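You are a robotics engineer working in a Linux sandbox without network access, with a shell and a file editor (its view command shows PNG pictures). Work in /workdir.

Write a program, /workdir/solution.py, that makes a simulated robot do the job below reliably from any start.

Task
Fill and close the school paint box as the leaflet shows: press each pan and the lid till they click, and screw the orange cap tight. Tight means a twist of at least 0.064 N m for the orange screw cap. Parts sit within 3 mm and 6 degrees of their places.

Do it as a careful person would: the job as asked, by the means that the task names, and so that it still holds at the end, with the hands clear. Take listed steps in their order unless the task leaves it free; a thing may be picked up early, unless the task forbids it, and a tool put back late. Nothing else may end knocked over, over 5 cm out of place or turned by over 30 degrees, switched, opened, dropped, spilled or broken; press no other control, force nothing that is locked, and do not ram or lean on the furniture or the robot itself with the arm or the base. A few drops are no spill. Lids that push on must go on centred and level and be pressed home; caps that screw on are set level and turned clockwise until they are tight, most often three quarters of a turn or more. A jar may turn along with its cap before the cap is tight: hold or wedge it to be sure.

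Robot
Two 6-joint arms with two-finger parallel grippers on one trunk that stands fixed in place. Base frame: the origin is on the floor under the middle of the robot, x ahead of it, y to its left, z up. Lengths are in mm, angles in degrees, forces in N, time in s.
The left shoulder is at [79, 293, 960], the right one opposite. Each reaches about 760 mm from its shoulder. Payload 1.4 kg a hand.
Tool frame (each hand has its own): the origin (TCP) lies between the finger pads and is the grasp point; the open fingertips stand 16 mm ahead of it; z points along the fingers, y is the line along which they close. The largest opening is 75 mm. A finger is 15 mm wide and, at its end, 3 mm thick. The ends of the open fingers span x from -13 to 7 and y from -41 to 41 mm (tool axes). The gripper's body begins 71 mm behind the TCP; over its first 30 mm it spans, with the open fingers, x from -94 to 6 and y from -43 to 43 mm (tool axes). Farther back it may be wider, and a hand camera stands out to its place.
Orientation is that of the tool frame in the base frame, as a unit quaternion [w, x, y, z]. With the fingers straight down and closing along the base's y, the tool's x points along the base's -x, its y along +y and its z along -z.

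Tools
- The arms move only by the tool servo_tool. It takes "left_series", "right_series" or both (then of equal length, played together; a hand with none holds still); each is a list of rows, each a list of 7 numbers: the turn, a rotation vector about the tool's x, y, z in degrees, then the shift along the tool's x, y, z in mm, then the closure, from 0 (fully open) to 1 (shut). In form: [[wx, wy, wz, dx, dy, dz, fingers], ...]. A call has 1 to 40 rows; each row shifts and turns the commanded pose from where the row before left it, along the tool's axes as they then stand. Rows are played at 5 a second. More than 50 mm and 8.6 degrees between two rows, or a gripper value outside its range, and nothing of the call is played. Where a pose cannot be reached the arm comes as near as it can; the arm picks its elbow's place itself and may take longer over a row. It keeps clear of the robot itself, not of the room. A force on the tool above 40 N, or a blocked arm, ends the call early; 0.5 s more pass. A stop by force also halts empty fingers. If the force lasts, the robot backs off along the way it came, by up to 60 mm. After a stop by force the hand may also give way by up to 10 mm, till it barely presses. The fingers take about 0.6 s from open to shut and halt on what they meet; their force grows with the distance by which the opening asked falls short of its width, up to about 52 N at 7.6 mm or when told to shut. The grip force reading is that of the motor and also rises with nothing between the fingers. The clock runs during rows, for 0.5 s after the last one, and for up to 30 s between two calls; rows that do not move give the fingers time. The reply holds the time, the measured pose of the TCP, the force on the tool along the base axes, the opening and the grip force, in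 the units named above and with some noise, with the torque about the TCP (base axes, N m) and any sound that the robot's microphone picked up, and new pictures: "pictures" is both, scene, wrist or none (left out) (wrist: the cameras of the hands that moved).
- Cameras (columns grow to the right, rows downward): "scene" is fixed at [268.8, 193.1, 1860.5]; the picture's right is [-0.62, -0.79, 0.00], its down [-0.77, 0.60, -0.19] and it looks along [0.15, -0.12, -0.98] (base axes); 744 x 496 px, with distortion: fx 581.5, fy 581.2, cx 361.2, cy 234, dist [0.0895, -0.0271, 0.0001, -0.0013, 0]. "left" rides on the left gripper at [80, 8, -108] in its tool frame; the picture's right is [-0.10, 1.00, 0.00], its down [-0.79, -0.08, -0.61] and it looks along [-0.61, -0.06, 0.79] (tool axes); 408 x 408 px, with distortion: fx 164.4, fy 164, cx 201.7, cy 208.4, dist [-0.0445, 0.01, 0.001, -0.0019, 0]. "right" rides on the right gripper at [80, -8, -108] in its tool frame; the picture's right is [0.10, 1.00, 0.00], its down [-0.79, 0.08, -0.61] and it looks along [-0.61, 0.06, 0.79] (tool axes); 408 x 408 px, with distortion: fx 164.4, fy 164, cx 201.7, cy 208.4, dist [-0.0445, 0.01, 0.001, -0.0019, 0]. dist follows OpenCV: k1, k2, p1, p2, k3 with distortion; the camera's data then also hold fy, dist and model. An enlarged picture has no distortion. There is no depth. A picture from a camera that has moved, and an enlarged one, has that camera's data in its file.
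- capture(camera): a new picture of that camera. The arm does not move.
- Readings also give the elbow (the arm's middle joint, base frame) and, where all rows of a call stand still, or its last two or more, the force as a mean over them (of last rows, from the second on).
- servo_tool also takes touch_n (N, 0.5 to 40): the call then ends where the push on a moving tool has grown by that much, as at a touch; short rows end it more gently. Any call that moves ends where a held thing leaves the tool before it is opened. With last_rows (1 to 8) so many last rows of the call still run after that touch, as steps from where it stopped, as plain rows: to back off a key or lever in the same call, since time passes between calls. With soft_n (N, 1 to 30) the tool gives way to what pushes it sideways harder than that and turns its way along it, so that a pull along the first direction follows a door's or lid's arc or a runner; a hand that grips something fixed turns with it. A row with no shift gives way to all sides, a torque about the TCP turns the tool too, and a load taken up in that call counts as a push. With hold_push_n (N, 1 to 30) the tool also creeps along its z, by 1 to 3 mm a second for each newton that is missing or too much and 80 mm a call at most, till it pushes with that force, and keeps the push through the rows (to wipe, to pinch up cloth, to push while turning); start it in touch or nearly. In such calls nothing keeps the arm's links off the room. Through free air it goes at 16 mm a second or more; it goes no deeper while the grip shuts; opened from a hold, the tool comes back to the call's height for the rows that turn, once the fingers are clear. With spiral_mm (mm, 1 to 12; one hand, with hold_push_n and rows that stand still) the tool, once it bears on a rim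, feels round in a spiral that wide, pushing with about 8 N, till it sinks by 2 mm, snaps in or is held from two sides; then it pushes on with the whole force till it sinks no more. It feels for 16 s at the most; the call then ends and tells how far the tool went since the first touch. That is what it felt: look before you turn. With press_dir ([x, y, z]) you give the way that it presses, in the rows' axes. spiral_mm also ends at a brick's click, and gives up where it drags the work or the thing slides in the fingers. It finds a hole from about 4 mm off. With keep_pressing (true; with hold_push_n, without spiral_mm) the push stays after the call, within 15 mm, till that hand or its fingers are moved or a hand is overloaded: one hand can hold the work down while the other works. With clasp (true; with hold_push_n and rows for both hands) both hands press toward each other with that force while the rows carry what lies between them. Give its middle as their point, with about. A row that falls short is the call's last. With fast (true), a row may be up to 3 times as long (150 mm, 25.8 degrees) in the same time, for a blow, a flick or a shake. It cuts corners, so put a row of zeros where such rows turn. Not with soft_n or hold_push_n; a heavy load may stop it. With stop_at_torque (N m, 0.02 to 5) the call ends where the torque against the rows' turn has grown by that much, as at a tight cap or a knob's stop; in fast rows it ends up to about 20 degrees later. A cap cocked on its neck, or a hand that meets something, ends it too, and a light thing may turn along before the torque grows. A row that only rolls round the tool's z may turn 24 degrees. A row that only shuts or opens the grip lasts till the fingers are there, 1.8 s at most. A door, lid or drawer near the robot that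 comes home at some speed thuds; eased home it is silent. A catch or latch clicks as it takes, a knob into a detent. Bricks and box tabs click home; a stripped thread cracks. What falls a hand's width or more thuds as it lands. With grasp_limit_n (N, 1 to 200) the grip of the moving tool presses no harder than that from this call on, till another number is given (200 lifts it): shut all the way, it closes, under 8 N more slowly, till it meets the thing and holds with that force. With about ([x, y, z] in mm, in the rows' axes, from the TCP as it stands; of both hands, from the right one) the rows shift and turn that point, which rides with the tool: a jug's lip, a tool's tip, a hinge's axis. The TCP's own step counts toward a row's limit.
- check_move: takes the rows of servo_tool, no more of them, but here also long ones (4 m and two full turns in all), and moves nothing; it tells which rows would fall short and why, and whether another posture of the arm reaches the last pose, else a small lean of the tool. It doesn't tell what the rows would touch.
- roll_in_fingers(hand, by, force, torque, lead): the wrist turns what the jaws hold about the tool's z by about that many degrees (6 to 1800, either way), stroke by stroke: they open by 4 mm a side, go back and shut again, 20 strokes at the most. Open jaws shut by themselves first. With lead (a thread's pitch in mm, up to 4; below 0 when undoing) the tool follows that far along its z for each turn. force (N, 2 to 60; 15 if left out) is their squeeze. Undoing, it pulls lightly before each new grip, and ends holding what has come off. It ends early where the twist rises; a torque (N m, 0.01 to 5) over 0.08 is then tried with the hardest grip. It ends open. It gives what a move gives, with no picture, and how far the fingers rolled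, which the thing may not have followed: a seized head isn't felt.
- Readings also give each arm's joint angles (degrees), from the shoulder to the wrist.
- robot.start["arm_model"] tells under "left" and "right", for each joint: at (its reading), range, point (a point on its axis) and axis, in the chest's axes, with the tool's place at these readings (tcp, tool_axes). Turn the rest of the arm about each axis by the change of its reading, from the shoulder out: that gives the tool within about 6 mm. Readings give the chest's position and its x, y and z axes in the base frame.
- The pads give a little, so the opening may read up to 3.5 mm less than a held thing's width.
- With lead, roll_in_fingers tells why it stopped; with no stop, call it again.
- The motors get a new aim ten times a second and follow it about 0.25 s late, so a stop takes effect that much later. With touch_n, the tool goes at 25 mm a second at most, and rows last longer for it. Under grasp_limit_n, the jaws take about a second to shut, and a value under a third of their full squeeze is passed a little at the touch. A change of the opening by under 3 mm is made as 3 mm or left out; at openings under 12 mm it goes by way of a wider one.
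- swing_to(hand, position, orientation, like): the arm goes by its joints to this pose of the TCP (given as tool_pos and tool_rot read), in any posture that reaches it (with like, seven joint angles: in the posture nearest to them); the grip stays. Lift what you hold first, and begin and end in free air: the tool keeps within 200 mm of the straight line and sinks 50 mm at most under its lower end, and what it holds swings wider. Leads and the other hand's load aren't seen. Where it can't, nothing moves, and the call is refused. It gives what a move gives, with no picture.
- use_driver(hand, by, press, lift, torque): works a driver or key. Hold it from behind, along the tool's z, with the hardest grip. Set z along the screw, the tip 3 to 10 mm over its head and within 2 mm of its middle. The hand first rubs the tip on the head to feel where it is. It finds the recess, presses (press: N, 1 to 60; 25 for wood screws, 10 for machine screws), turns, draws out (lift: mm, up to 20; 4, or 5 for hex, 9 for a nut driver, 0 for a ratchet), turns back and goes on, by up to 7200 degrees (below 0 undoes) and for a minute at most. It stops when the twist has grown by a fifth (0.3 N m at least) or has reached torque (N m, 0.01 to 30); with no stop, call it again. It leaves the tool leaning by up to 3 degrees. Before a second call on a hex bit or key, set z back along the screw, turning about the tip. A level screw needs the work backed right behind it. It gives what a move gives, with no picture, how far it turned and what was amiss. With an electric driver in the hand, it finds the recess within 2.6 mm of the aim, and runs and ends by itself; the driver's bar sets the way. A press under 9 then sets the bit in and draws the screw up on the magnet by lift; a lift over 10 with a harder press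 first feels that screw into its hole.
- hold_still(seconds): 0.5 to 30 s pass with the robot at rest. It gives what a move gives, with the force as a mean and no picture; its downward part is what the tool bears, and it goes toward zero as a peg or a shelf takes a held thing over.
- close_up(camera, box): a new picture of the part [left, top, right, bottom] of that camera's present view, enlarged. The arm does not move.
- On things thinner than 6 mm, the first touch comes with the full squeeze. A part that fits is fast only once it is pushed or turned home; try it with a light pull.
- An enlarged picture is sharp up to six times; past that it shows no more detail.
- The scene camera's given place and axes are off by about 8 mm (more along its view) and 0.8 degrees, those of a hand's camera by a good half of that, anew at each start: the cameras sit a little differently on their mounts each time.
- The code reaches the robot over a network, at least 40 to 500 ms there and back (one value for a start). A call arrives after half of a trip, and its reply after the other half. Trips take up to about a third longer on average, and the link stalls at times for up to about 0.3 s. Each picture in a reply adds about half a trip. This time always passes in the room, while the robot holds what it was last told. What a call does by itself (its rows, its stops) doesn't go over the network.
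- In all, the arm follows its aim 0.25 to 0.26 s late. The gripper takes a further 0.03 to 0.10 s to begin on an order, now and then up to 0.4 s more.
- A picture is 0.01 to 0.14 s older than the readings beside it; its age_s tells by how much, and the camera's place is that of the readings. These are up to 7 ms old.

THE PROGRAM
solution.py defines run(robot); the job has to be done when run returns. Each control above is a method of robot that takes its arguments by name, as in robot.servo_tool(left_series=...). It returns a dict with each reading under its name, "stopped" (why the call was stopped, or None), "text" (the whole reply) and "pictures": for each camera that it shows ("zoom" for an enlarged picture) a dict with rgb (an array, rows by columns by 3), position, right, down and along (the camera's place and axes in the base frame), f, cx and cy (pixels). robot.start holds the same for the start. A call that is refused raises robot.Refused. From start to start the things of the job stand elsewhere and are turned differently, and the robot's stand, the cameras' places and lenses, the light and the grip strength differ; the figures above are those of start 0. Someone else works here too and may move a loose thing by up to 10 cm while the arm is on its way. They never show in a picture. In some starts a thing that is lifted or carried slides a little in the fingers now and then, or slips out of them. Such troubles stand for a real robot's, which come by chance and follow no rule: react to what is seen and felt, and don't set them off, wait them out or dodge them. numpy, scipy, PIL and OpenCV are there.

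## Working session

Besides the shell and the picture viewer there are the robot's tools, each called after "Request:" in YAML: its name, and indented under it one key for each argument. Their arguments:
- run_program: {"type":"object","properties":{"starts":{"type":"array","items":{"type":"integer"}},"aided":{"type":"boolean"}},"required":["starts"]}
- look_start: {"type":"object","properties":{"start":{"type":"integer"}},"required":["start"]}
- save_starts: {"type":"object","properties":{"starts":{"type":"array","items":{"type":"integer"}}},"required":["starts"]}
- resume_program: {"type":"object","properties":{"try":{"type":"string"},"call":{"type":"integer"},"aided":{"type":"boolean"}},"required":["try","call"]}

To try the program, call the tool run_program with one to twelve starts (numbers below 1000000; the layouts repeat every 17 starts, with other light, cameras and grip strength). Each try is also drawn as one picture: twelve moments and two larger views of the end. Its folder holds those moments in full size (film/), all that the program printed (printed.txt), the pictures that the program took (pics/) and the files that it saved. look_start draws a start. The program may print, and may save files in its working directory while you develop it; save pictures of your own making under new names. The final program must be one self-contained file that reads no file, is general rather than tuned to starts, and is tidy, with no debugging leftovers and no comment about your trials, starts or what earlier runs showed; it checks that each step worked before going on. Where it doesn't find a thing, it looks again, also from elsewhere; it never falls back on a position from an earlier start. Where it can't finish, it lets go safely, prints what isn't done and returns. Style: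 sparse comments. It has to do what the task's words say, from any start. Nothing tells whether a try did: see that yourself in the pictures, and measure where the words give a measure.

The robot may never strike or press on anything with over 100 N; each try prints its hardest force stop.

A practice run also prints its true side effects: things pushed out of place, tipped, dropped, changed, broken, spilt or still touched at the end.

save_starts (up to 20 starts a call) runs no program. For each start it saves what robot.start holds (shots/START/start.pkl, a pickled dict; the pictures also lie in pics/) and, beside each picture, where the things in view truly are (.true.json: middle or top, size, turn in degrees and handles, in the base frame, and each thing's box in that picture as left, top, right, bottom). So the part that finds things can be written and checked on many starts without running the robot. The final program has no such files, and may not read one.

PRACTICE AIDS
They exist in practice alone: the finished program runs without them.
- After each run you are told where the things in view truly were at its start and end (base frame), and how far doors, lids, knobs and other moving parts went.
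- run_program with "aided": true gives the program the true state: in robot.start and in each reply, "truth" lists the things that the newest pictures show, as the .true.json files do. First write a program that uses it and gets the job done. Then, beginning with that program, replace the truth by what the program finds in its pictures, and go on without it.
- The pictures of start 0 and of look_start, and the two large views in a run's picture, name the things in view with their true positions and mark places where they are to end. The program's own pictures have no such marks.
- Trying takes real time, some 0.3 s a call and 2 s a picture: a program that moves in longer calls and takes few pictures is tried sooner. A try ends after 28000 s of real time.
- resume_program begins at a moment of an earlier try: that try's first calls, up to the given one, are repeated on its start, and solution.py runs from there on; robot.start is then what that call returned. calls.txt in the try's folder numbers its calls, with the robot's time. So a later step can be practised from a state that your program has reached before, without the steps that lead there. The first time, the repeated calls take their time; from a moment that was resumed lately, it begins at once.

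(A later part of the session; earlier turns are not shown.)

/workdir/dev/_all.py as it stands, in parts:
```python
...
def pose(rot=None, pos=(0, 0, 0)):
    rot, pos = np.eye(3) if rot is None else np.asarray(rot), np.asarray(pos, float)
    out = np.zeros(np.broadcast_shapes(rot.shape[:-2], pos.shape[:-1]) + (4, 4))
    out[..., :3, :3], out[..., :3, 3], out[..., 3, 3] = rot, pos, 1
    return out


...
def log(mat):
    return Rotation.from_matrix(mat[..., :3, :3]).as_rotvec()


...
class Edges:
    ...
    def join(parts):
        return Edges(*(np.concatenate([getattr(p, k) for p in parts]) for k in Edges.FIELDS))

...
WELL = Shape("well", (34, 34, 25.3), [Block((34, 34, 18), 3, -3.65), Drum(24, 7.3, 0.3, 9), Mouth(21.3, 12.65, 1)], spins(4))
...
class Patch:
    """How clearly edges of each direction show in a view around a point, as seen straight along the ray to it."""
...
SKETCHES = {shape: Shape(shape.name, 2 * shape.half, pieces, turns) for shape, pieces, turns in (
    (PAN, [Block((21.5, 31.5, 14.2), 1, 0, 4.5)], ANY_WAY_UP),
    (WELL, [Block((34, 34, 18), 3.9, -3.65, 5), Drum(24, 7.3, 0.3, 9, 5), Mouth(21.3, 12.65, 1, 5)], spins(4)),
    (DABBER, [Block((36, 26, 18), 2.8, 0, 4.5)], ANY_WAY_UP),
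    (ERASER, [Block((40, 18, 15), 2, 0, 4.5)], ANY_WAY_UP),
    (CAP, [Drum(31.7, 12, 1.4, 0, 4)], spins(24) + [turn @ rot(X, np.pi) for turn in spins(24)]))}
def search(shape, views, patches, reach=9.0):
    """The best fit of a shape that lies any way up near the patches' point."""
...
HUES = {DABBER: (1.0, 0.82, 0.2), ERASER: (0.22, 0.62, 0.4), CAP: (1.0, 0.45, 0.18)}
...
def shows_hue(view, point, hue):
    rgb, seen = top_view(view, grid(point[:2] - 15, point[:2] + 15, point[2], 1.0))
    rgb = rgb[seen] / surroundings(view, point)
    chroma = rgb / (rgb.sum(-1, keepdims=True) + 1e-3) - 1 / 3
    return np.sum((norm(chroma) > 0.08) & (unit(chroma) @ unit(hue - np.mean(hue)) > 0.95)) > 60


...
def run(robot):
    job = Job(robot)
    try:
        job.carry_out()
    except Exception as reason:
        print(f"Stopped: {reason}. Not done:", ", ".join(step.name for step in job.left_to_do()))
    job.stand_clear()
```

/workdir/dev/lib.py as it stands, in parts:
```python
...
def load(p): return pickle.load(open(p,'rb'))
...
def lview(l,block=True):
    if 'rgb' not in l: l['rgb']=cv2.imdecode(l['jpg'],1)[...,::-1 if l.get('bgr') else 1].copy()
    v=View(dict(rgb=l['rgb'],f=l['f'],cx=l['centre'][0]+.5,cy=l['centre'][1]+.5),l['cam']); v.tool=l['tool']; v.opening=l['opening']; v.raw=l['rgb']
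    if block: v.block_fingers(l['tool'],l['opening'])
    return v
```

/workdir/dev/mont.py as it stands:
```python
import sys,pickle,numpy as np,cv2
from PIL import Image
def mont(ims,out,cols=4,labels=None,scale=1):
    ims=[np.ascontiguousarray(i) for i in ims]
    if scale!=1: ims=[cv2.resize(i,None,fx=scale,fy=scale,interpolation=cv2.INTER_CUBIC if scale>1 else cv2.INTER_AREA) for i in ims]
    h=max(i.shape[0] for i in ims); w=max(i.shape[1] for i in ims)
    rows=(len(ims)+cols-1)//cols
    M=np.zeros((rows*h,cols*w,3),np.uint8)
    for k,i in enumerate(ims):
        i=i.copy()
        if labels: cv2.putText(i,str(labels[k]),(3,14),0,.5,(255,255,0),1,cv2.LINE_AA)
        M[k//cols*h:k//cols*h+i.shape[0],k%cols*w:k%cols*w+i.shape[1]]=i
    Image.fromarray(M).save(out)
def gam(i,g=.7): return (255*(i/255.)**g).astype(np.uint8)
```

View /workdir/pics/b.png

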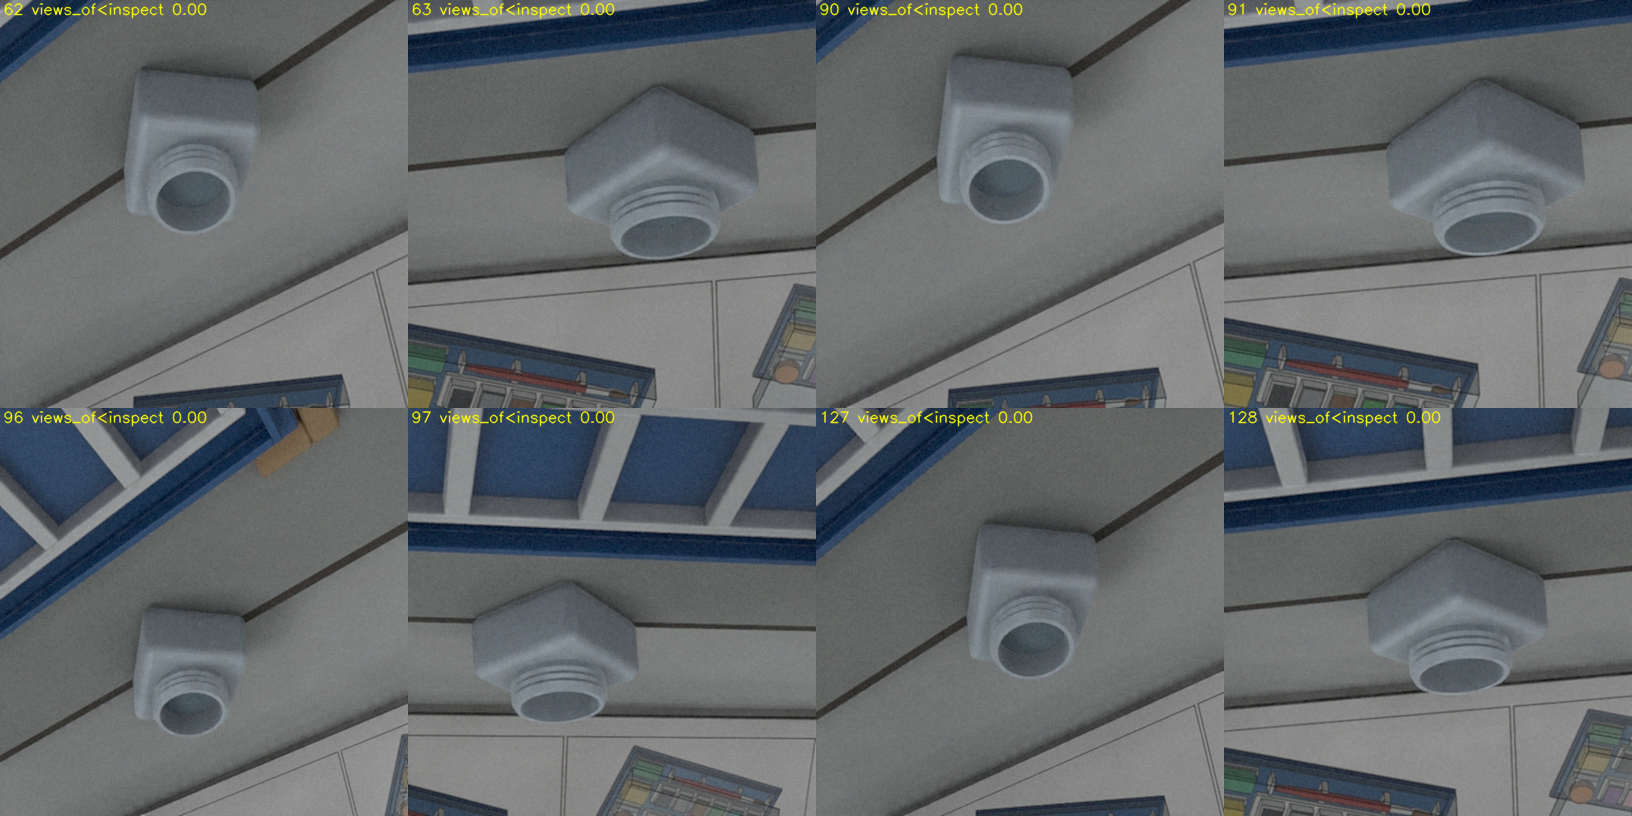

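View /workdir/pics/a.png

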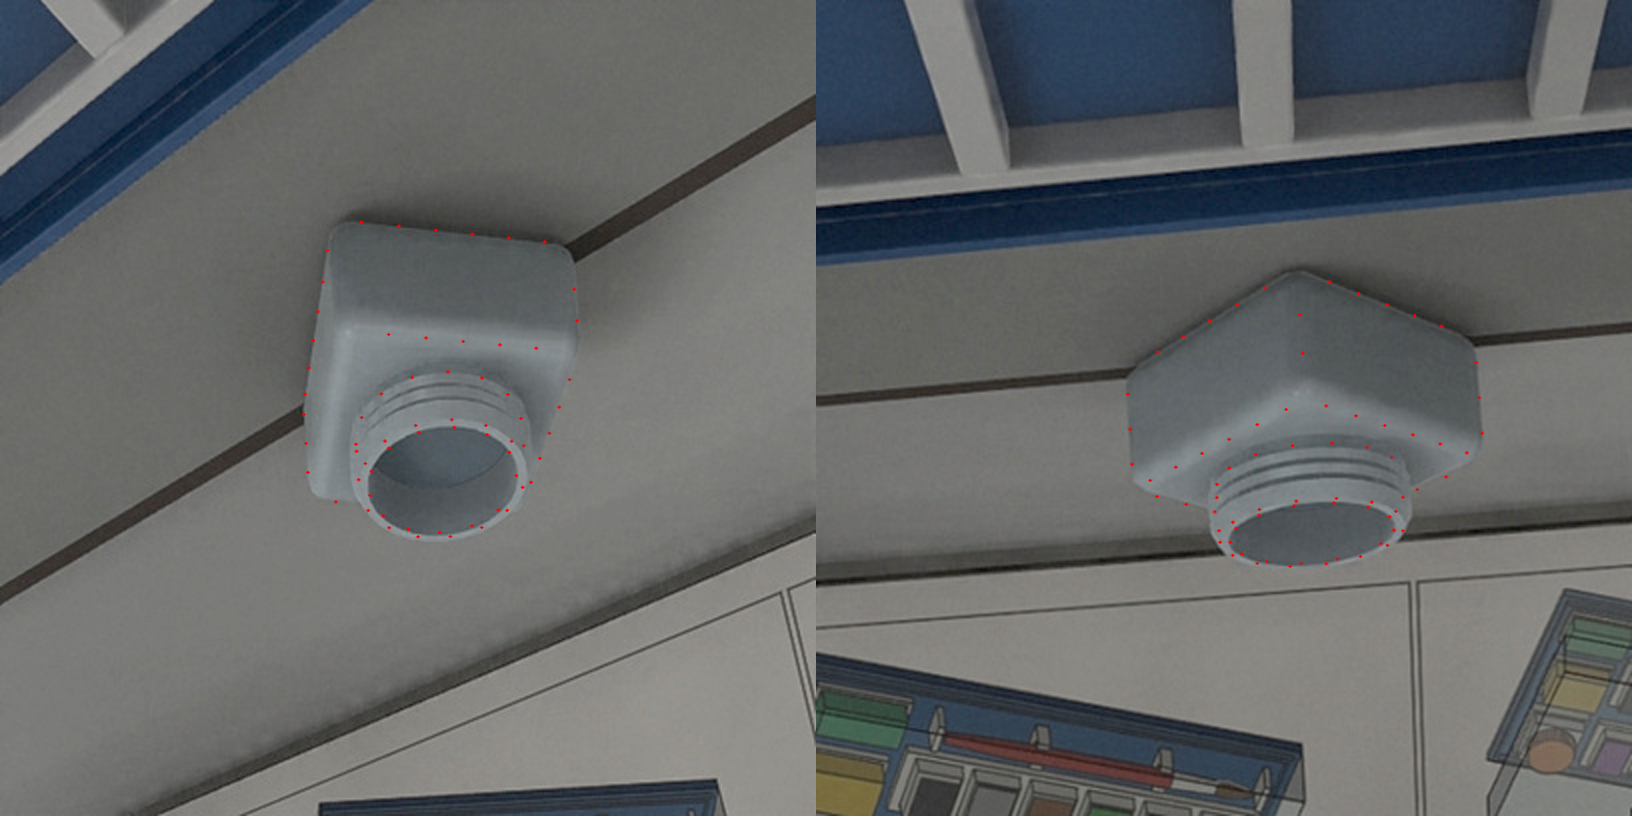

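```bash
cd /workdir; grep -h "identify.*'well'" runs/0{25,26,27,28,29,30,31,36,38}*/trace.txt | grep -o "'well', 0\.[0-9]*" | sort | uniq -c | tr '\n' ' '; echo; for s in pan cap dabber eraser; do grep -h "identify.*'$s'" runs/0{30,31,36,38}*/trace.txt | grep -o "'$s', 0\.[0-7][0-9]*" | sort | uniq -c | tr -s ' ' | tr '\n' ' '; echo; done; cat > dev/d6.py <<'E'
from lib import *
from multiprocessing import Pool
cv2.setNumThreads(1)
def work(run):
    L=load(run+'/log.pkl'); out=[]
    idx=[i for i,l in enumerate(L) if 'spot' in l and 'inspect' in l['tag']]
    for i,j in zip(idx[::2],idx[1::2]):
        if 'shape' in L[i] and L[i]['share']>.7: continue
        views=[lview(L[i]),lview(L[j])]; point=L[i]['spot']
        patches, fits = [Patch(view, point) for view in views], {}
        for reach, shape in itertools.product((9, 18), SKETCHES):
            if shape not in HUES or any(shows_hue(view, point, HUES[shape]) for view in views):
                fit = search(shape, views, patches, reach)
                fits[shape] = max(fit, fits.get(shape, fit), key=lambda f: f.merit)
        out.append(f"{run[5:]} {i} {point[:2].round()} {L[i].get('shape')} "+' '.join(f"{s.name}:{f.share:.2f}/{f.merit:.0f}" for s,f in fits.items())+f" {fits[WELL].pose[:3,3].round()}")
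    return '\n'.join(out)
if __name__=='__main__':
    with Pool(2) as pool:
        for o in pool.imap(work,[r for r in sys.argv[1:] if os.path.exists(r+'/log.pkl')]):
            if o: print(o)
E
python dev/d6.py runs/038* runs/036* runs/031* runs/030*
```

```text
      2 'well', 0.6       2 'well', 0.61       1 'well', 0.62       4 'well', 0.63       1 'well', 0.64       5 'well', 0.65       1 'well', 0.66       1 'well', 0.67       2 'well', 0.68       2 'well', 0.69       1 'well', 0.7       1 'well', 0.71       2 'well', 0.72       1 'well', 0.73       1 'well', 0.74       1 'well', 0.75       2 'well', 0.76       3 'well', 0.77       1 'well', 0.78       5 'well', 0.79       3 'well', 0.8       6 'well', 0.81       4 'well', 0.82       6 'well', 0.83       5 'well', 0.84      11 'well', 0.85      10 'well', 0.86       2 'well', 0.87       4 'well', 0.88       3 'well', 0.89       1 'well', 0.9       2 'well', 0.91       1 'well', 0.92       2 'well', 0.94 
 1 'pan', 0.38  1 'pan', 0.41  1 'pan', 0.46  1 'pan', 0.49  1 'pan', 0.55  1 'pan', 0.62  1 'pan', 0.68  1 'pan', 0.69  2 'pan', 0.7  1 'pan', 0.71  4 'pan', 0.72  2 'pan', 0.73  1 'pan', 0.74  3 'pan', 0.75  2 'pan', 0.76  2 'pan', 0.77  7 'pan', 0.78  8 'pan', 0.79 
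 1 'cap', 0.69 


038_start187 60 [-182. -195.] pan pan:0.85/49 well:0.47/11 [-184. -195.   -9.]
038_start190 62 [146.  45.] None pan:0.45/8 well:0.44/11 [120.  58.  13.]
038_start190 90 [149.  42.] None pan:0.44/6 well:0.59/52 [120.  56.  13.]
038_start190 92 [146.  74.] None pan:0.26/-20 well:0.25/-20 [148.  76.   7.]
038_start190 94 [-160. -396.] None pan:0.44/6 well:0.51/18 [-144. -399.   -8.]
038_start190 96 [110.  70.] None pan:0.48/13 well:0.58/49 [122.  57.  12.]
038_start190 98 [-171.  339.] None pan:0.31/-13 well:0.33/-9 [-172.  341.   -1.]
038_start190 100 [-160.  405.] None pan:0.39/-1 well:0.30/-22 [-162.  401.  -13.]
038_start190 102 [-255. -465.] None pan:0.23/-18 well:0.29/-13 [-251. -471.  -30.]
038_start190 104 [-242.   46.] None pan:0.34/-8 well:0.35/-8 [-254.   41.   -6.]
038_start190 106 [-255. -341.] None pan:0.37/-4 well:0.48/15 [-251. -338.   15.]
038_start190 127 [129.  49.] None pan:0.42/3 well:0.58/49 [121.  56.  12.]
038_start190 129 [-241. -356.] None pan:0.43/3 well:0.43/5 [-240. -349.   -7.]
038_start190 131 [-250.  282.] None pan:0.38/-2 well:0.37/-6 [-246.  276.   -8.]
038_start190 133 [-242.  309.] None pan:0.30/-14 well:0.30/-15 [-240.  320.  -18.]
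038_start190 135 [ 105. -418.] None pan:0.34/-7 well:0.30/-15 [ 100. -412.    1.]
038_start190 137 [-240.  -68.] None pan:0.45/5 well:0.38/-3 [-240.  -61.  -19.]
038_start190 139 [-244.  125.] None pan:0.46/10 well:0.32/-11 [-251.  128.  -13.]
038_start190 141 [-254. -276.] None pan:0.44/6 well:0.38/-2 [-249. -284.   -3.]
038_start190 143 [-238. -254.] None pan:0.39/-2 well:0.38/-4 [-248. -265.    7.]
038_start194 83 [-129.  -17.] None pan:0.47/12 well:0.41/1 [-129.  -21.  -20.]
038_start196 205 [ 100. -186.] None pan:0.20/-19 well:0.31/-11 [ 106. -192.   -3.]
038_start197 117 [ 107. -196.] None pan:0.40/0 well:0.36/-6 [ 111. -200.   12.]
036_start173 62 [130.  46.] well pan:0.50/16 well:0.64/66 [122.  56.  11.]
036_start179 80 [-130.  -64.] None pan:0.25/-16 well:0.31/-9 [-136.  -62.    2.]
036_start182 325 [-122.  126.] well pan:0.50/14 well:0.63/42 [-122.  124.   17.]
036_start183 62 [135.  98.] well pan:0.37/-4 well:0.63/63 [116. 102.  13.]
036_start185 148 [ -82. -387.] None pan:0.24/-19 well:0.29/-17 [ -86. -402.    2.]
031_start71 62 [129.  46.] well pan:0.51/18 well:0.63/62 [121.  55.  13.]
031_start71 122 [  68. -376.] None pan:0.32/-8 well:0.29/-16 [  92. -388.   -2.]
031_start73 292 [ -22. -382.] None pan:0.29/-12 well:0.26/-17 [ -14. -395.    3.]
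031_start76 161 [-120.   -3.] None pan:0.17/-29 well:0.32/-9 [-134.    7.   30.]
031_start84 50 [ -51. -329.] pan pan:0.95/58 well:0.53/22 [ -50. -328.   -1.]
031_start89 109 [  12. -327.] None pan:0.13/-36 well:0.10/-32 [  15. -325.    2.]
030_start70 236 [-113.   46.] None pan:0.32/-9 well:0.32/-10 [-127.   52.   29.]
030_start71 62 [129.  48.] well pan:0.45/10 well:0.64/65 [122.  56.  12.]
030_start71 217 [ 106. -302.] None pan:0.46/10 well:0.41/1 [ 134. -289.  -21.]
030_start71 299 [119.  57.] well pan:0.53/21 well:0.64/65 [121.  56.  13.]
030_start71 305 [90. 71.] None pan:0.35/-7 well:0.36/-5 dabber:0.23/-20 [107.  69.  -7.]
030_start71 309 [135.  52.] well pan:0.50/12 well:0.59/30 [132.  62.  10.]
030_start78 219 [-105. -105.] pan pan:0.82/58 well:0.50/12 [-103.  -97.   -3.]
030_start78 265 [ 42. -16.] pan pan:0.68/48 well:0.63/27 dabber:0.17/-27 cap:0.16/-30 [ 38. -19.  26.]
030_start78 276 [ 43. -15.] pan pan:0.82/50 well:0.65/34 dabber:0.18/-27 cap:0.10/-31 [ 38. -17.  16.]
030_start78 298 [ 42. -16.] pan pan:0.79/47 well:0.54/17 dabber:0.19/-25 cap:0.11/-31 [ 38. -20.  26.]
030_start78 323 [ 41. -16.] pan pan:0.68/48 well:0.64/32 dabber:0.13/-30 cap:0.08/-33 [ 39. -17.  17.]
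030_start78 338 [ 42. -17.] pan pan:0.83/51 well:0.69/40 dabber:0.15/-25 cap:0.11/-34 [ 41. -18.  12.]
030_start78 356 [ 42. -16.] pan pan:0.87/50 well:0.61/29 dabber:0.16/-27 cap:0.09/-32 [ 39. -17.  15.]
030_start81 62 [135.  98.] well pan:0.47/12 well:0.59/51 [117. 101.  12.]
030_start92 38 [-128. -439.] pan pan:0.70/41 well:0.43/3 [-126. -435.   -1.]
030_start92 62 [125. -28.] cap pan:0.56/23 well:0.42/3 cap:0.70/29 [143. -29.   1.]
030_start92 80 [-132.  -25.] None pan:0.32/-9 well:0.39/-2 [-141.  -37.   -6.]grep: runs/026*/trace.txt: No such file or directory
grep: runs/029*/trace.txt: No such file or directory
```

```bash
cd /workdir; python - <<'E'
import pickle,glob,collections,numpy as np
D=collections.defaultdict(list)
for r in sorted(glob.glob('runs/03[0168]*/log.pkl')):
    L=pickle.load(open(r,'rb')); o=[]
    for i,l in enumerate(L):
        if l.get('shape') and l['tag'].startswith('find'): 
            D[l['shape']].append(l['share'])
            if l['shape']=='well': o.append(f"{l['share']*100:.0f}")
    if o and min(map(int,o))<62: print(r[5:-8],' '.join(o))
for k,v in D.items(): print(k,len(v),np.quantile(v,[.01,.03,.1,.25,.5]).round(2))
E
grep -h -B3 "not where it was" runs/03[68]*/trace.txt | grep -v "box [lr]" | cut -c1-130
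```

```text
030_start71 67 72 48 71 68 64 64
030_start72 90 77 83 84 63 58 59 59 55 80 72 73 74
030_start96 71 67 63 64 72 58 61 64 70 64 62 58
031_start116 92 86 80 81 63 66 58 59 58 80 70 63 64 71 69 63 74 70 64
031_start69 72 61 58 60
031_start70 80 81 80 25 81 73 63 60 75 74 71
031_start72 91 72 80 60 59 55 69
036_start170 74 65 59 56
036_start176 75 71 59 64
036_start182 81 70 53 64 58 66 50 80 75 64 76
038_start187 74 69 59 55 74 67 51 64
038_start191 92 82 86 85 62 61 61 69 65 84 78 82 81
pan 2963 [0.5  0.59 0.68 0.78 0.87]
well 311 [0.51 0.58 0.62 0.68 0.74]
cap 171 [0.38 0.72 0.81 0.86 0.9 ]
brush 141 [0.79 0.8  0.84 0.88 0.92]
eraser 148 [0.7  0.71 0.74 0.78 0.83]
dabber 256 [0.62 0.73 0.8  0.84 0.87]
lid 227 [0.25 0.33 0.47 0.56 0.65]
[301|77] plan left at [-130.4  -64.3    9.4] w 32.0 tilt 16 cost 3.1 g [ 3.  -0.  17.5] askew 0 margin 19
[314|78]    track find<take 0.27 73 [ -4.5 -10.5   1.5  -2.2  -3.1 -29.2] open 46.1
[314|79]    track find<take 0.43 56 [ -4.6 -19.9   0.9  -2.2  -5.3 -29.5] open 46.1
[314|79] ** SETBACK white pan the part is not where it was take transfer advance
--
[1447|322]    track find<take 0.58 78 [-1.5 -1.2  0.2  0.8  0.3 -0.3] open 48.3
[1447|323]    track find<take 0.66 80 [-2.4 -1.  -2.9 -1.7  3.  -0.5] open 48.3
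[1452|324]    track find<take 0.5 79 [ 0.   2.1 -1.2 -0.9  2.8  0.3] open 48.3
[1452|324] ** SETBACK water well the part is not where it was take transfer advance
--
[519|145] plan right at [ -81.9 -387.5    9.6] w 32.0 tilt 8 cost 2.5 g [-1.5  0.  17.8] askew 0 margin 38
[523|146]    track find<take 0.21 72 [ 9.2 -4.2  2.7  1.   0.  18.8] open 46.0
[523|147]    track find<take 0.26 61 [16.3 12.8  9.9 -0.4 -0.1  0.3] open 46.0
[523|147] ** SETBACK purple pan the part is not where it was take transfer advance
--
[673|202] plan right at [  99.7 -186.     7.2] w 32.0 tilt 22 cost 4.3 g [-7.5  0.  17.3] askew 0 margin 10
[677|203]    track find<take 0.25 72 [-0.6 11.5 -0.  -0.1  1.2  4.8] open 45.9
[677|204]    track find<take 0.27 72 [-1.  20.9  0.7  1.1  3.1  5.8] open 45.9
[677|204] ** SETBACK brown pan the part is not where it was take transfer advance
--
[490|114] plan right at [ 106.6 -196.2    8. ] w 32.0 tilt 37 cost 9.3 g [-7.  0. 11.] askew 0 margin 4
[499|115]    track find<take 0.23 43 [ -4.  -10.7  -4.4  -3.9   2.2  23.7] open 47.9
[499|116]    track find<take 0.1 55 [ 14.6 -18.3  -7.6   1.    1.  -14. ] open 47.9
[499|116] ** SETBACK orange pan the part is not where it was take transfer advance
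```

```bash
cd /workdir && ls && grep -n "def identify" -A48 src/46_spot.py
```

```text
dev
pics
runs
shots
solution.py
src
src_027
src_030
src_031
src_036
src_bak_022
src_bak_025
start0
103:def identify(views, point):
104-    """The small part that lies at the point, as its shape and fit, or None."""
105-    patches, fits = [Patch(view, point) for view in views], {}
106-    for reach, shape in itertools.product((9, 18), SKETCHES):
107-        if shape not in HUES or any(shows_hue(view, point, HUES[shape]) for view in views):
108-            fit = search(shape, views, patches, reach)
109-            fits[shape] = max(fit, fits.get(shape, fit), key=lambda f: f.merit)
110-        found = max(fits, key=lambda s: fits[s].merit)
111-        if fits[found].share > (0.65 if shape is CAP else 0.85):
112-            break
113-    fit = fits[found]
114-    if fit.share < 0.6:
115-        return None
116-    if found in (PAN, CAP) and is_flipped(found, views, fit):
117-        fit = Fit(found.edges, views, fit.pose @ pose(rot(X, np.pi)), sigmas(5, 10), (2.5, 1.5, 1, 0.7),
118-                  slack=1.5, shifts=fit.shifts)
119-    return found, fit
120-
121-
122-def above_table(shape, place, views):
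123-    """Draws a pose that reaches into the table back along the line of sight, where it is least sure."""
124-    sight = unit(place[:3, 3] - np.mean([view.eye for view in views], 0))
125-    depth = TABLE - 1 - apply(place, np.concatenate(shape.hulls))[:, 2].min()
126-    return moved(place, sight * max(depth, 0) / sight[2])
127-
128-
129-def face_colour(view, place, shape):
130-    """The colour in the middle of a part's top, or None if the view does not show it."""
131-    top = apply(place, grid(-0.5 * shape.half, 0.5 * shape.half, shape.half[2], 1.0))
132-    rgb, seen = top_view(view, top)
133-    if seen.mean() > 0.5 and unit(view.eye - place[:3, 3]) @ place[:3, 2] > 0.3:
134-        return np.median(rgb[seen], 0)
135-    return None
136-
137-
138-def is_flipped(shape, views, fit):
139-    """Whether top and bottom are mistaken for each other: a pan's top has its cake, and a cap is dark inside."""
140-    votes = []
141-    for (k, view), side in itertools.product(enumerate(views), (1, -1)):
142-        place = fit.seen_by(view, k) @ pose(rot(X, (side < 0) * np.pi))
143-        colour = face_colour(view, place, shape)
144-        if colour is None:
145-            continue
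146-        around = surroundings(view, place[:3, 3])
147-        if shape is CAP:
148-            votes.append(side if colour[0] > 0.45 * around[0] else -side)
149-        elif np.ptp(colour / around) > 0.25 * (colour / around).max():
150-            votes.append(3 * side)
151-        else:
```

```bash
cd /workdir && grep -n "clarity" src/*.py && cat dev/d6.py && sed -n 1,200p src/40_shapes.py
```

```text
src/40_shapes.py:155:    Of its edges, the share clarity can be expected to show in a picture.
src/40_shapes.py:158:    def __init__(self, name, size, pieces, turns, squash=0.0, clarity=1.0):
src/40_shapes.py:160:        self.squash, self.clarity = squash, clarity
src/40_shapes.py:217:LID = Shape("lid", (150, 240, 35.4), [Block((12, 60, 14), 2, 24.7), Shell((149.8, 239.8, 35.4), 0.3, 0, 4)], spins(2), clarity=0.64)
src/60_bench.py:260:        found = fit.share > 0.6 * shape.clarity
src/70_job.py:153:        spread, clarity = sigmas((4, 4, 2), (2, 2, 5)), part.shape.clarity
src/70_job.py:157:        if first and fit.share < 0.65 * clarity:
src/70_job.py:162:        if fit.share < 0.5 * clarity or (norm(gap(place, fit.pose)[:3]) > 10 and part.unlikeness(stranger) > 0.1):
src/70_job.py:214:        if steady.share < 0.8 * shape.clarity:
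src/70_job.py:218:            clearer = slid.share > 0.6 * shape.clarity and slid.merit > steady.merit + 0.2 * steady.count
from lib import *
from multiprocessing import Pool
cv2.setNumThreads(1)
def work(run):
    L=load(run+'/log.pkl'); out=[]
    idx=[i for i,l in enumerate(L) if 'spot' in l and 'inspect' in l['tag']]
    for i,j in zip(idx[::2],idx[1::2]):
        if 'shape' in L[i] and L[i]['share']>.7: continue
        views=[lview(L[i]),lview(L[j])]; point=L[i]['spot']
        patches, fits = [Patch(view, point) for view in views], {}
        for reach, shape in itertools.product((9, 18), SKETCHES):
            if shape not in HUES or any(shows_hue(view, point, HUES[shape]) for view in views):
                fit = search(shape, views, patches, reach)
                fits[shape] = max(fit, fits.get(shape, fit), key=lambda f: f.merit)
        out.append(f"{run[5:]} {i} {point[:2].round()} {L[i].get('shape')} "+' '.join(f"{s.name}:{f.share:.2f}/{f.merit:.0f}" for s,f in fits.items())+f" {fits[WELL].pose[:3,3].round()}")
    return '\n'.join(out)
if __name__=='__main__':
    with Pool(2) as pool:
        for o in pool.imap(work,[r for r in sys.argv[1:] if os.path.exists(r+'/log.pkl')]):
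            if o: print(o)


# ---------------------------------------------------------------- the parts' shapes

class Solid:
    """A convex piece with rounded edges. Each edge point lies between two faces, with normals a and b."""

    sign, creased, vivid = 0, True, False

    def outline(self, eye):
        """The fields of Edges, and which of them are in sight, for eyes of shape (..., 3)."""
        sight = unit(eye[..., None, :] - self.base)
        a, b = (sight * self.a).sum(-1), (sight * self.b).sum(-1)
        ridge = unit(self.a + self.b)
        rim = a * b < 0
        out = unit(np.cross(self.along, sight))
        out *= np.sign((out * ridge).sum(-1, keepdims=True) + 1e-9)
        radius = np.broadcast_to(self.radius, len(self.base))
        points = self.base + radius[:, None] * np.where(rim[..., None], out, ridge)
        blur = np.where(rim, 0.12, 0.12 + 0.25 * radius)
        crease = (np.minimum(a, b) > 0.3) & self.creased
        sign = np.where(rim & self.vivid, 3, self.sign)
        return points, np.broadcast_to(self.along, points.shape), out, sign, blur, rim | crease

    def hull(self):
        return self.base + self.a * np.max(self.radius) + self.b * np.max(self.radius)

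    def crossing(self, eye, way, axes):
        first, last = ((self.centre + side * (self.half - 0.3) - eye)[..., axes] / way[..., axes] for side in (-1, 1))
        return np.minimum(first, last).max(-1), np.maximum(first, last).min(-1)


class Block(Solid):
    def __init__(self, size, radius, height=0.0, step=2.5, vivid=False):
        self.half, self.radius, self.centre, self.vivid = np.divide(size, 2), radius, height * Z, vivid
        rows = []
        for i, sa, sb in itertools.product(range(3), (-1, 1), (-1, 1)):
            along, a, b = np.roll(np.eye(3), -i, 0) * [[1], [sa], [sb]]
            n = round(2 * (self.half[i] - radius) / step)
            rows += [(self.centre + (a + b + along * (2 * k + 1 - n) / n) * (self.half - radius), along, a, b)
                     for k in range(n)]
        self.base, self.along, self.a, self.b = np.swapaxes(rows, 0, 1)

    def faces(self):
        """For each way to pinch it: the closing axis, the width, and the half size of the face that the pads meet."""
        return [(axis, 2 * self.half[axis], self.half - 0.5 * np.max(self.radius)) for axis in range(3)]

    def hull(self):
        return self.centre + corners(-self.half, self.half)

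    def hides(self, eye, points):
        enter, leave = self.crossing(eye, points - eye + 1e-9, [0, 1, 2])
        return (enter < leave) & (enter < 1)


class Drum(Solid):
    def __init__(self, width, length, radius, height=0.0, step=2.5, vivid=False):
        self.half, self.radius, self.centre, self.vivid = np.array([width, width, length]) / 2, radius, height * Z, vivid
        n = round(np.pi * width / step)
        self.a = np.tile(rot(Z, np.arange(n) * 2 * np.pi / n) @ X, (2, 1))
        self.b = np.repeat([Z, -Z], n, 0)
        self.base, self.along = self.centre + (self.a + self.b) * (self.half - radius), np.cross(Z, self.a)
        n = round(length / step)
        self.levels = np.tile((2 * np.arange(n) + 1 - n) / n * (length / 2 - radius), 2)

    def faces(self):
        return [(0, 2 * self.half[0], np.array([9, 2, self.half[2] - 0.5]))]

    def outline(self, eye):
        toward = unit(eye * (1, 1, 0))[..., None, :]
        lean = np.minimum(self.half[0] / norm(eye[..., :2]), 1)[..., None, None]
        sides = np.repeat([-1, 1], len(self.levels) // 2)[:, None]
        out = lean * toward + np.sqrt(1 - lean ** 2) * sides * np.cross(Z, toward)
        points = self.centre + out * self.half[0] + self.levels[:, None] * Z
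        steep = np.broadcast_to((norm(unit(eye)[..., :2]) > 0.3)[..., None], points.shape[:-1])
        flanks = points, np.broadcast_to(Z, points.shape), out, np.full(steep.shape, 3 * self.vivid), np.full(steep.shape, 0.25), steep
        return [np.concatenate(pair, eye.ndim - 1) for pair in zip(super().outline(eye), flanks)]

    def hides(self, eye, points):
        way = points - eye + 1e-9
        enter, leave = self.crossing(eye, way, [2])
        square = (way[..., :2] ** 2).sum(-1)
        nearest = -(eye * way)[..., :2].sum(-1) / square
        depth = ((self.half[0] - 0.3) ** 2 - ((eye + nearest[..., None] * way)[..., :2] ** 2).sum(-1)) / square
        chord = np.sqrt(np.maximum(depth, 0))
        enter, leave = np.maximum(enter, nearest - chord), np.minimum(leave, nearest + chord)
        return (enter < leave) & (enter < 1)


class Lathe:
    """A slender piece turned about z, given as rows of height and radius. It is painted between its first two marks."""

    def __init__(self, profile, marks, step=2.5):
        self.heights, self.radii = np.transpose(profile)
        self.levels = np.tile(np.arange(self.heights[0] + 1, self.heights[-1], step), 2)
        self.marks, self.centre = np.repeat(marks, 3), 0 * Z

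    def faces(self):
        return [(0, 2 * self.radii.max(), np.array([9, 1.5, 14]))]

    def hull(self):
        half = np.array([self.radii.max(), self.radii.max(), self.heights[-1]])
        return corners(-half, half)

    def outline(self, eye):
        toward = unit(eye * (1, 1, 0))[..., None, :]
        flank = np.repeat([-1, 1], len(self.levels) // 2)[:, None] * np.cross(Z, toward)
        ring = unit(toward + np.resize([-0.6, 0, 0.6], len(self.marks))[:, None] * np.cross(Z, toward))
        out, levels = np.concatenate([flank, ring], -2), np.r_[self.levels, self.marks]
        points = out * np.interp(levels, self.heights, self.radii)[:, None] + levels[:, None] * Z
        along = np.concatenate([0 * flank + Z, np.cross(Z, ring)], -2)
        out = np.concatenate([flank, 0 * ring + np.outer(np.sign(self.marks), Z)], -2)
        seen = norm(unit(eye[..., None, :] - points)[..., :2]) > 0.3
        sign = np.broadcast_to(3 * (levels <= self.marks[3]), seen.shape)
        return points, along, out, sign, np.full(seen.shape, 0.2), seen

    def hides(self, eye, points):
        way = points - eye + 1e-9
        nearest = -(eye * way)[..., :2].sum(-1) / (way[..., :2] ** 2).sum(-1)
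        spot = eye + nearest[..., None] * way
        return (nearest < 1) & (norm(spot[..., :2]) < np.interp(spot[..., 2], self.heights, self.radii, 0, 0))


class Shell(Block):
    """A block of clear, bluish plastic: only its rim shows, and it hides nothing."""

    sign, creased = 2, False

    def hides(self, eye, points):
        return np.zeros(points.shape[:-1], bool)


class Mouth:
    """The rim of a round opening in a face that looks up (side 1) or down (-1)."""

    def __init__(self, width, height, side, step=2.5):
        n = round(np.pi * width / step)
        self.out, self.side = rot(Z, np.arange(n) * 2 * np.pi / n) @ X, side
        self.points = height * Z + self.out * width / 2

    def outline(self, eye):
        seen = unit(eye[..., None, :] - self.points)[..., 2] * self.side > 0.25
        points, along, out = (np.broadcast_to(v, seen.shape + (3,)) for v in (self.points, np.cross(Z, self.out), self.out))
        return points, along, out, np.full(seen.shape, -1), np.full(seen.shape, 0.15), seen

    @staticmethod
    def hides(eye, points):
        return np.zeros(points.shape[:-1], bool)


class Shape:
    """A part made of pieces, about the middle of its size. The turns leave it the same.

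    It is held by its first piece, which the grip makes narrower by the share squash.
    Of its edges, the share clarity can be expected to show in a picture.
    """

    def __init__(self, name, size, pieces, turns, squash=0.0, clarity=1.0):
        self.name, self.half, self.pieces, self.turns = name, np.divide(size, 2), pieces, np.array(turns)
        self.squash, self.clarity = squash, clarity
        self.corners = corners(-self.half, self.half)
        self.rim = np.concatenate([np.linspace(a, b, int(norm(a - b) / 15) + 2) for a, b in itertools.combinations(self.corners, 2)
                                   if np.sum(a != b) == 1])
        self.solids = [piece for piece in pieces if not isinstance(piece, Mouth)]
        self.hulls = [piece.hull() for piece in self.solids]

    def outline(self, eye):
        parts = []
        for piece in self.pieces:
            *fields, seen = piece.outline(eye)
            for other in self.pieces:
                if other is not piece:
                    seen = seen & ~other.hides(eye[..., None, :], fields[0])
            parts.append((*fields, seen))
        return [np.concatenate(field, eye.ndim - 1) for field in zip(*parts)]

    def edges(self, view, place):
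        *fields, seen = self.outline((view.eye - place[:3, 3]) @ place[:3, :3])
        return Edges(*fields)[seen]

    def hides(self, place, eye, points):
        start, ends = (eye - place[:3, 3]) @ place[:3, :3], (points - place[:3, 3]) @ place[:3, :3]
        return np.any([piece.hides(start, ends) for piece in self.pieces], 0)


class Pan(Shape):
    """A white body with a cake of paint on top. The rim around the cake is brighter than what borders on it."""

    def __init__(self):
        body, cake = Block((22, 32, 13.5), 1.2, -0.75), Block((19.6, 29.6, 1.5), 0.7, 6.75)
        upper, foot = body.a[:, 2] + body.b[:, 2] > 0, cake.a[:, 2] + cake.b[:, 2] < 0
        body.sign, body.creased, cake.creased = upper * 1, ~upper, False
        cake.base[foot] += (cake.a + cake.b)[foot] * cake.radius
        cake.radius = cake.radius * ~foot
        super().__init__("pan", (22, 32, 15), [body, cake], spins(2))

    def outline(self, eye):
        points, along, out, sign, blur, seen = super().outline(eye)
        body, eye = self.pieces[0], eye[..., None, :]
        beside = points + 0.6 * out
```

```bash
cd /workdir && sed -n 200,240p src/40_shapes.py && sed -n 1,102p src/46_spot.py
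```

```text
        beside = points + 0.6 * out
        on_rim = body.hides(eye, eye + 2 * (beside - eye)) & (np.arange(seen.shape[-1]) >= len(body.base))
        return points, along, out, np.where(on_rim, -1, sign), blur, seen


def spins(n):
    return list(rot(Z, np.arange(n) * 2 * np.pi / n))


ANY_WAY_UP = spins(2) + [turn @ rot(X, np.pi) for turn in spins(2)]
PAN = Pan()
WELL = Shape("well", (34, 34, 25.3), [Block((34, 34, 18), 3, -3.65), Drum(24, 7.3, 0.3, 9), Mouth(21.3, 12.65, 1)], spins(4))
DABBER = Shape("dabber", (36, 26, 18), [Block((36, 26, 18), 2.8, vivid=True)], ANY_WAY_UP, 0.17)
ERASER = Shape("eraser", (40, 18, 15), [Block((40, 18, 15), 2, vivid=True)], ANY_WAY_UP, 0.03)
CAP = Shape("cap", (31.7, 31.7, 12), [Drum(31.7, 12, 1.4, vivid=True)], spins(24))
BRUSH = Shape("brush", (9, 9, 152), [Lathe(((-76, 2.7), (-60, 3.5), (-40, 4.3), (34, 4.3), (45, 3.8), (56, 3.5), (62, 4.1),
                                             (66, 3.5), (71, 2.5), (76, 0.6)), (-76, 34, 56))], spins(24))
LID = Shape("lid", (150, 240, 35.4), [Block((12, 60, 14), 2, 24.7), Shell((149.8, 239.8, 35.4), 0.3, 0, 4)], spins(2), clarity=0.64)


def enclosed_spots(view, middle, reach, cell=1.25):
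    """Points near the middle that edges surround as they would a small part, each with a score up to 1."""
    points = grid(middle[:2] - reach, middle[:2] + reach, 5, cell)
    rgb, seen = top_view(view, points)
    seen = ndimage.binary_erosion(seen, iterations=4)
    if not seen.any():
        return []
    slopes = np.gradient(cv2.GaussianBlur(np.log(rgb + 12), (0, 0), 0.8), axis=(0, 1))
    whole = np.sqrt((slopes[0] ** 2 + slopes[1] ** 2).sum(-1)) + 1e-9
    floor, sides = max(4 * np.quantile(whole[seen], 0.4), 0.025), []
    for angle in np.arange(16) * np.pi / 8:
        way = np.array([np.cos(angle), np.sin(angle)])
        across = norm(way[0] * slopes[0] + way[1] * slopes[1])
        clear = (across ** 2 / (across ** 2 + floor ** 2) * (across / whole) ** 2 * seen).astype(np.float32)
        ray = np.zeros((41, 41), np.uint8)
        ray[tuple((20 + np.outer(np.arange(5, 24) / cell, way)).round().astype(int).T)] = 1
        sides.append(cv2.dilate(clear, ray, borderValue=0))
    score = cv2.GaussianBlur(np.sort(sides, 0)[:6].mean(0), (0, 0), 4 / cell)
    peaks = (score == ndimage.maximum_filter(score, 25)) & (score > 0.12)
    return list(zip(score[peaks], points[peaks]))


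def streak(view, middle, reach, channel, height):
    """The longest slender patch of strong red (channel 0), or of blue (2) beside the box: its length and its pose."""
    points = grid(middle[:2] - reach, middle[:2] + reach, height, 1.0)
    rgb, seen = top_view(view, points)
    if not seen.any():
        return 0, None
    rgb = rgb / np.median(rgb[seen] / rgb[seen].mean(-1, keepdims=True), 0)
    rival = rgb[..., 1:].max(-1) if channel == 0 else rgb[..., 0]
    ground = view.on_plane(view.pixels(points)[0], 5)
    beside = (abs(ground[..., :2]) > BOX_HALF + 6).any(-1) | (channel == 0)
    strong = seen & (rgb[..., channel] > 1.5 * rival + 4) & beside & ((points[..., 0] < 140) | (abs(points[..., 1]) > 280))
    labels, count = ndimage.label(ndimage.binary_opening(strong, iterations=2))
    best = 0, None
    for k in range(1, count + 1):
        spots = points[labels == k]
        spread, axes = np.linalg.eigh(np.cov(spots[:, :2].T))
        width, length = np.sqrt(12 * spread)
        if length > max(2.4 * width, 45, best[0]) and width < 28:
            best = length, pose(rot(Z, np.arctan2(axes[1, 1], axes[0, 1])), spots.mean(0))
    return best


def cake_line(view, place):
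    """How deep the dark line is that a cake on this pan's top would draw inside the rim, as a share of the brightness."""
    depths = []
    for out, along in ((X, Y), (-X, Y), (Y, X), (-Y, X)):
        points = 6 * Z + np.linspace(-0.7, 0.7, 40)[:, None] * along * PAN.half + out * PAN.half
        rgb, seen = top_view(view, apply(place, points + np.arange(-4.5, 0.1, 0.15)[:, None, None] * out))
        if seen.all():
            level = rgb.mean((1, 2))
            brim = np.minimum(np.maximum.accumulate(level), np.maximum.accumulate(level[::-1])[::-1])
            depths.append((brim - level).max() / level.max())
    return max(depths, default=0.0)


# For the two long parts: the colour channel and height of their streak, and their likely poses in its frame.
STREAKS = {BRUSH: (0, 14.0, [pose(rot(Y, way * np.pi / 2), (21 * way, 0, -2)) for way in (1, -1)]),
           LID: (2, 45.0, [pose(rot(Z, np.pi / 2) @ rot(X, lean * DEG), (0, 0, -28)) for lean in (0, -3, 3)])}


def fit_long(shape, views, point):
    channel, height, poses = STREAKS[shape]
    places = [streak(view, point, 110, channel, height)[1] for view in views]
    fits = [Fit(shape.edges, views, place @ way, sigmas(8, 4), (10, 8, 6, 4, 3, 2, 1.2), slack=1.5)
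            for place in places if place is not None for way in poses]
    return max(fits, key=lambda fit: fit.merit, default=None)


HUES = {DABBER: (1.0, 0.82, 0.2), ERASER: (0.22, 0.62, 0.4), CAP: (1.0, 0.45, 0.18)}
PAINTS = {"white": (0.89, 0.88, 0.89), "yellow": (0.9, 0.73, 0.2), "orange": (0.86, 0.43, 0.2),
          "red": (0.72, 0.21, 0.21), "pink": (0.91, 0.53, 0.68), "purple": (0.43, 0.26, 0.59),
          "blue": (0.19, 0.32, 0.67), "teal": (0.14, 0.53, 0.57), "green": (0.24, 0.54, 0.26),
          "brown": (0.41, 0.28, 0.21), "grey": (0.52, 0.53, 0.57), "black": (0.22, 0.22, 0.24)}


def paint_distance(a, b):
    """How unlike two colours are. Brightness counts for little, as a shadow may lie on one of them."""
    a, b = np.maximum(a, 0.01), np.maximum(b, 0.01)
    return np.hypot(norm(a / a.sum() - b / b.sum()), 0.2 * np.log(a.sum() / b.sum()))


def shows_hue(view, point, hue):
    rgb, seen = top_view(view, grid(point[:2] - 15, point[:2] + 15, point[2], 1.0))
    rgb = rgb[seen] / surroundings(view, point)
    chroma = rgb / (rgb.sum(-1, keepdims=True) + 1e-3) - 1 / 3
    return np.sum((norm(chroma) > 0.08) & (unit(chroma) @ unit(hue - np.mean(hue)) > 0.95)) > 60


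def paint_seen(view, place):
    """The colour of a pan's cake, with its white rim as 1, or None if the view does not show it."""
    colour = face_colour(view, place, PAN)
    rim, seen = top_view(view, apply(place, Edges.rectangle(6 * Z, (21, 31), 0, 1.0).points)[None])
    if colour is None or seen.mean() < 0.5:
        return None
    grey = surroundings(view, place[:3, 3])
    return colour / grey * grey.mean() / np.quantile(rim[seen].mean(-1), 0.87)
```

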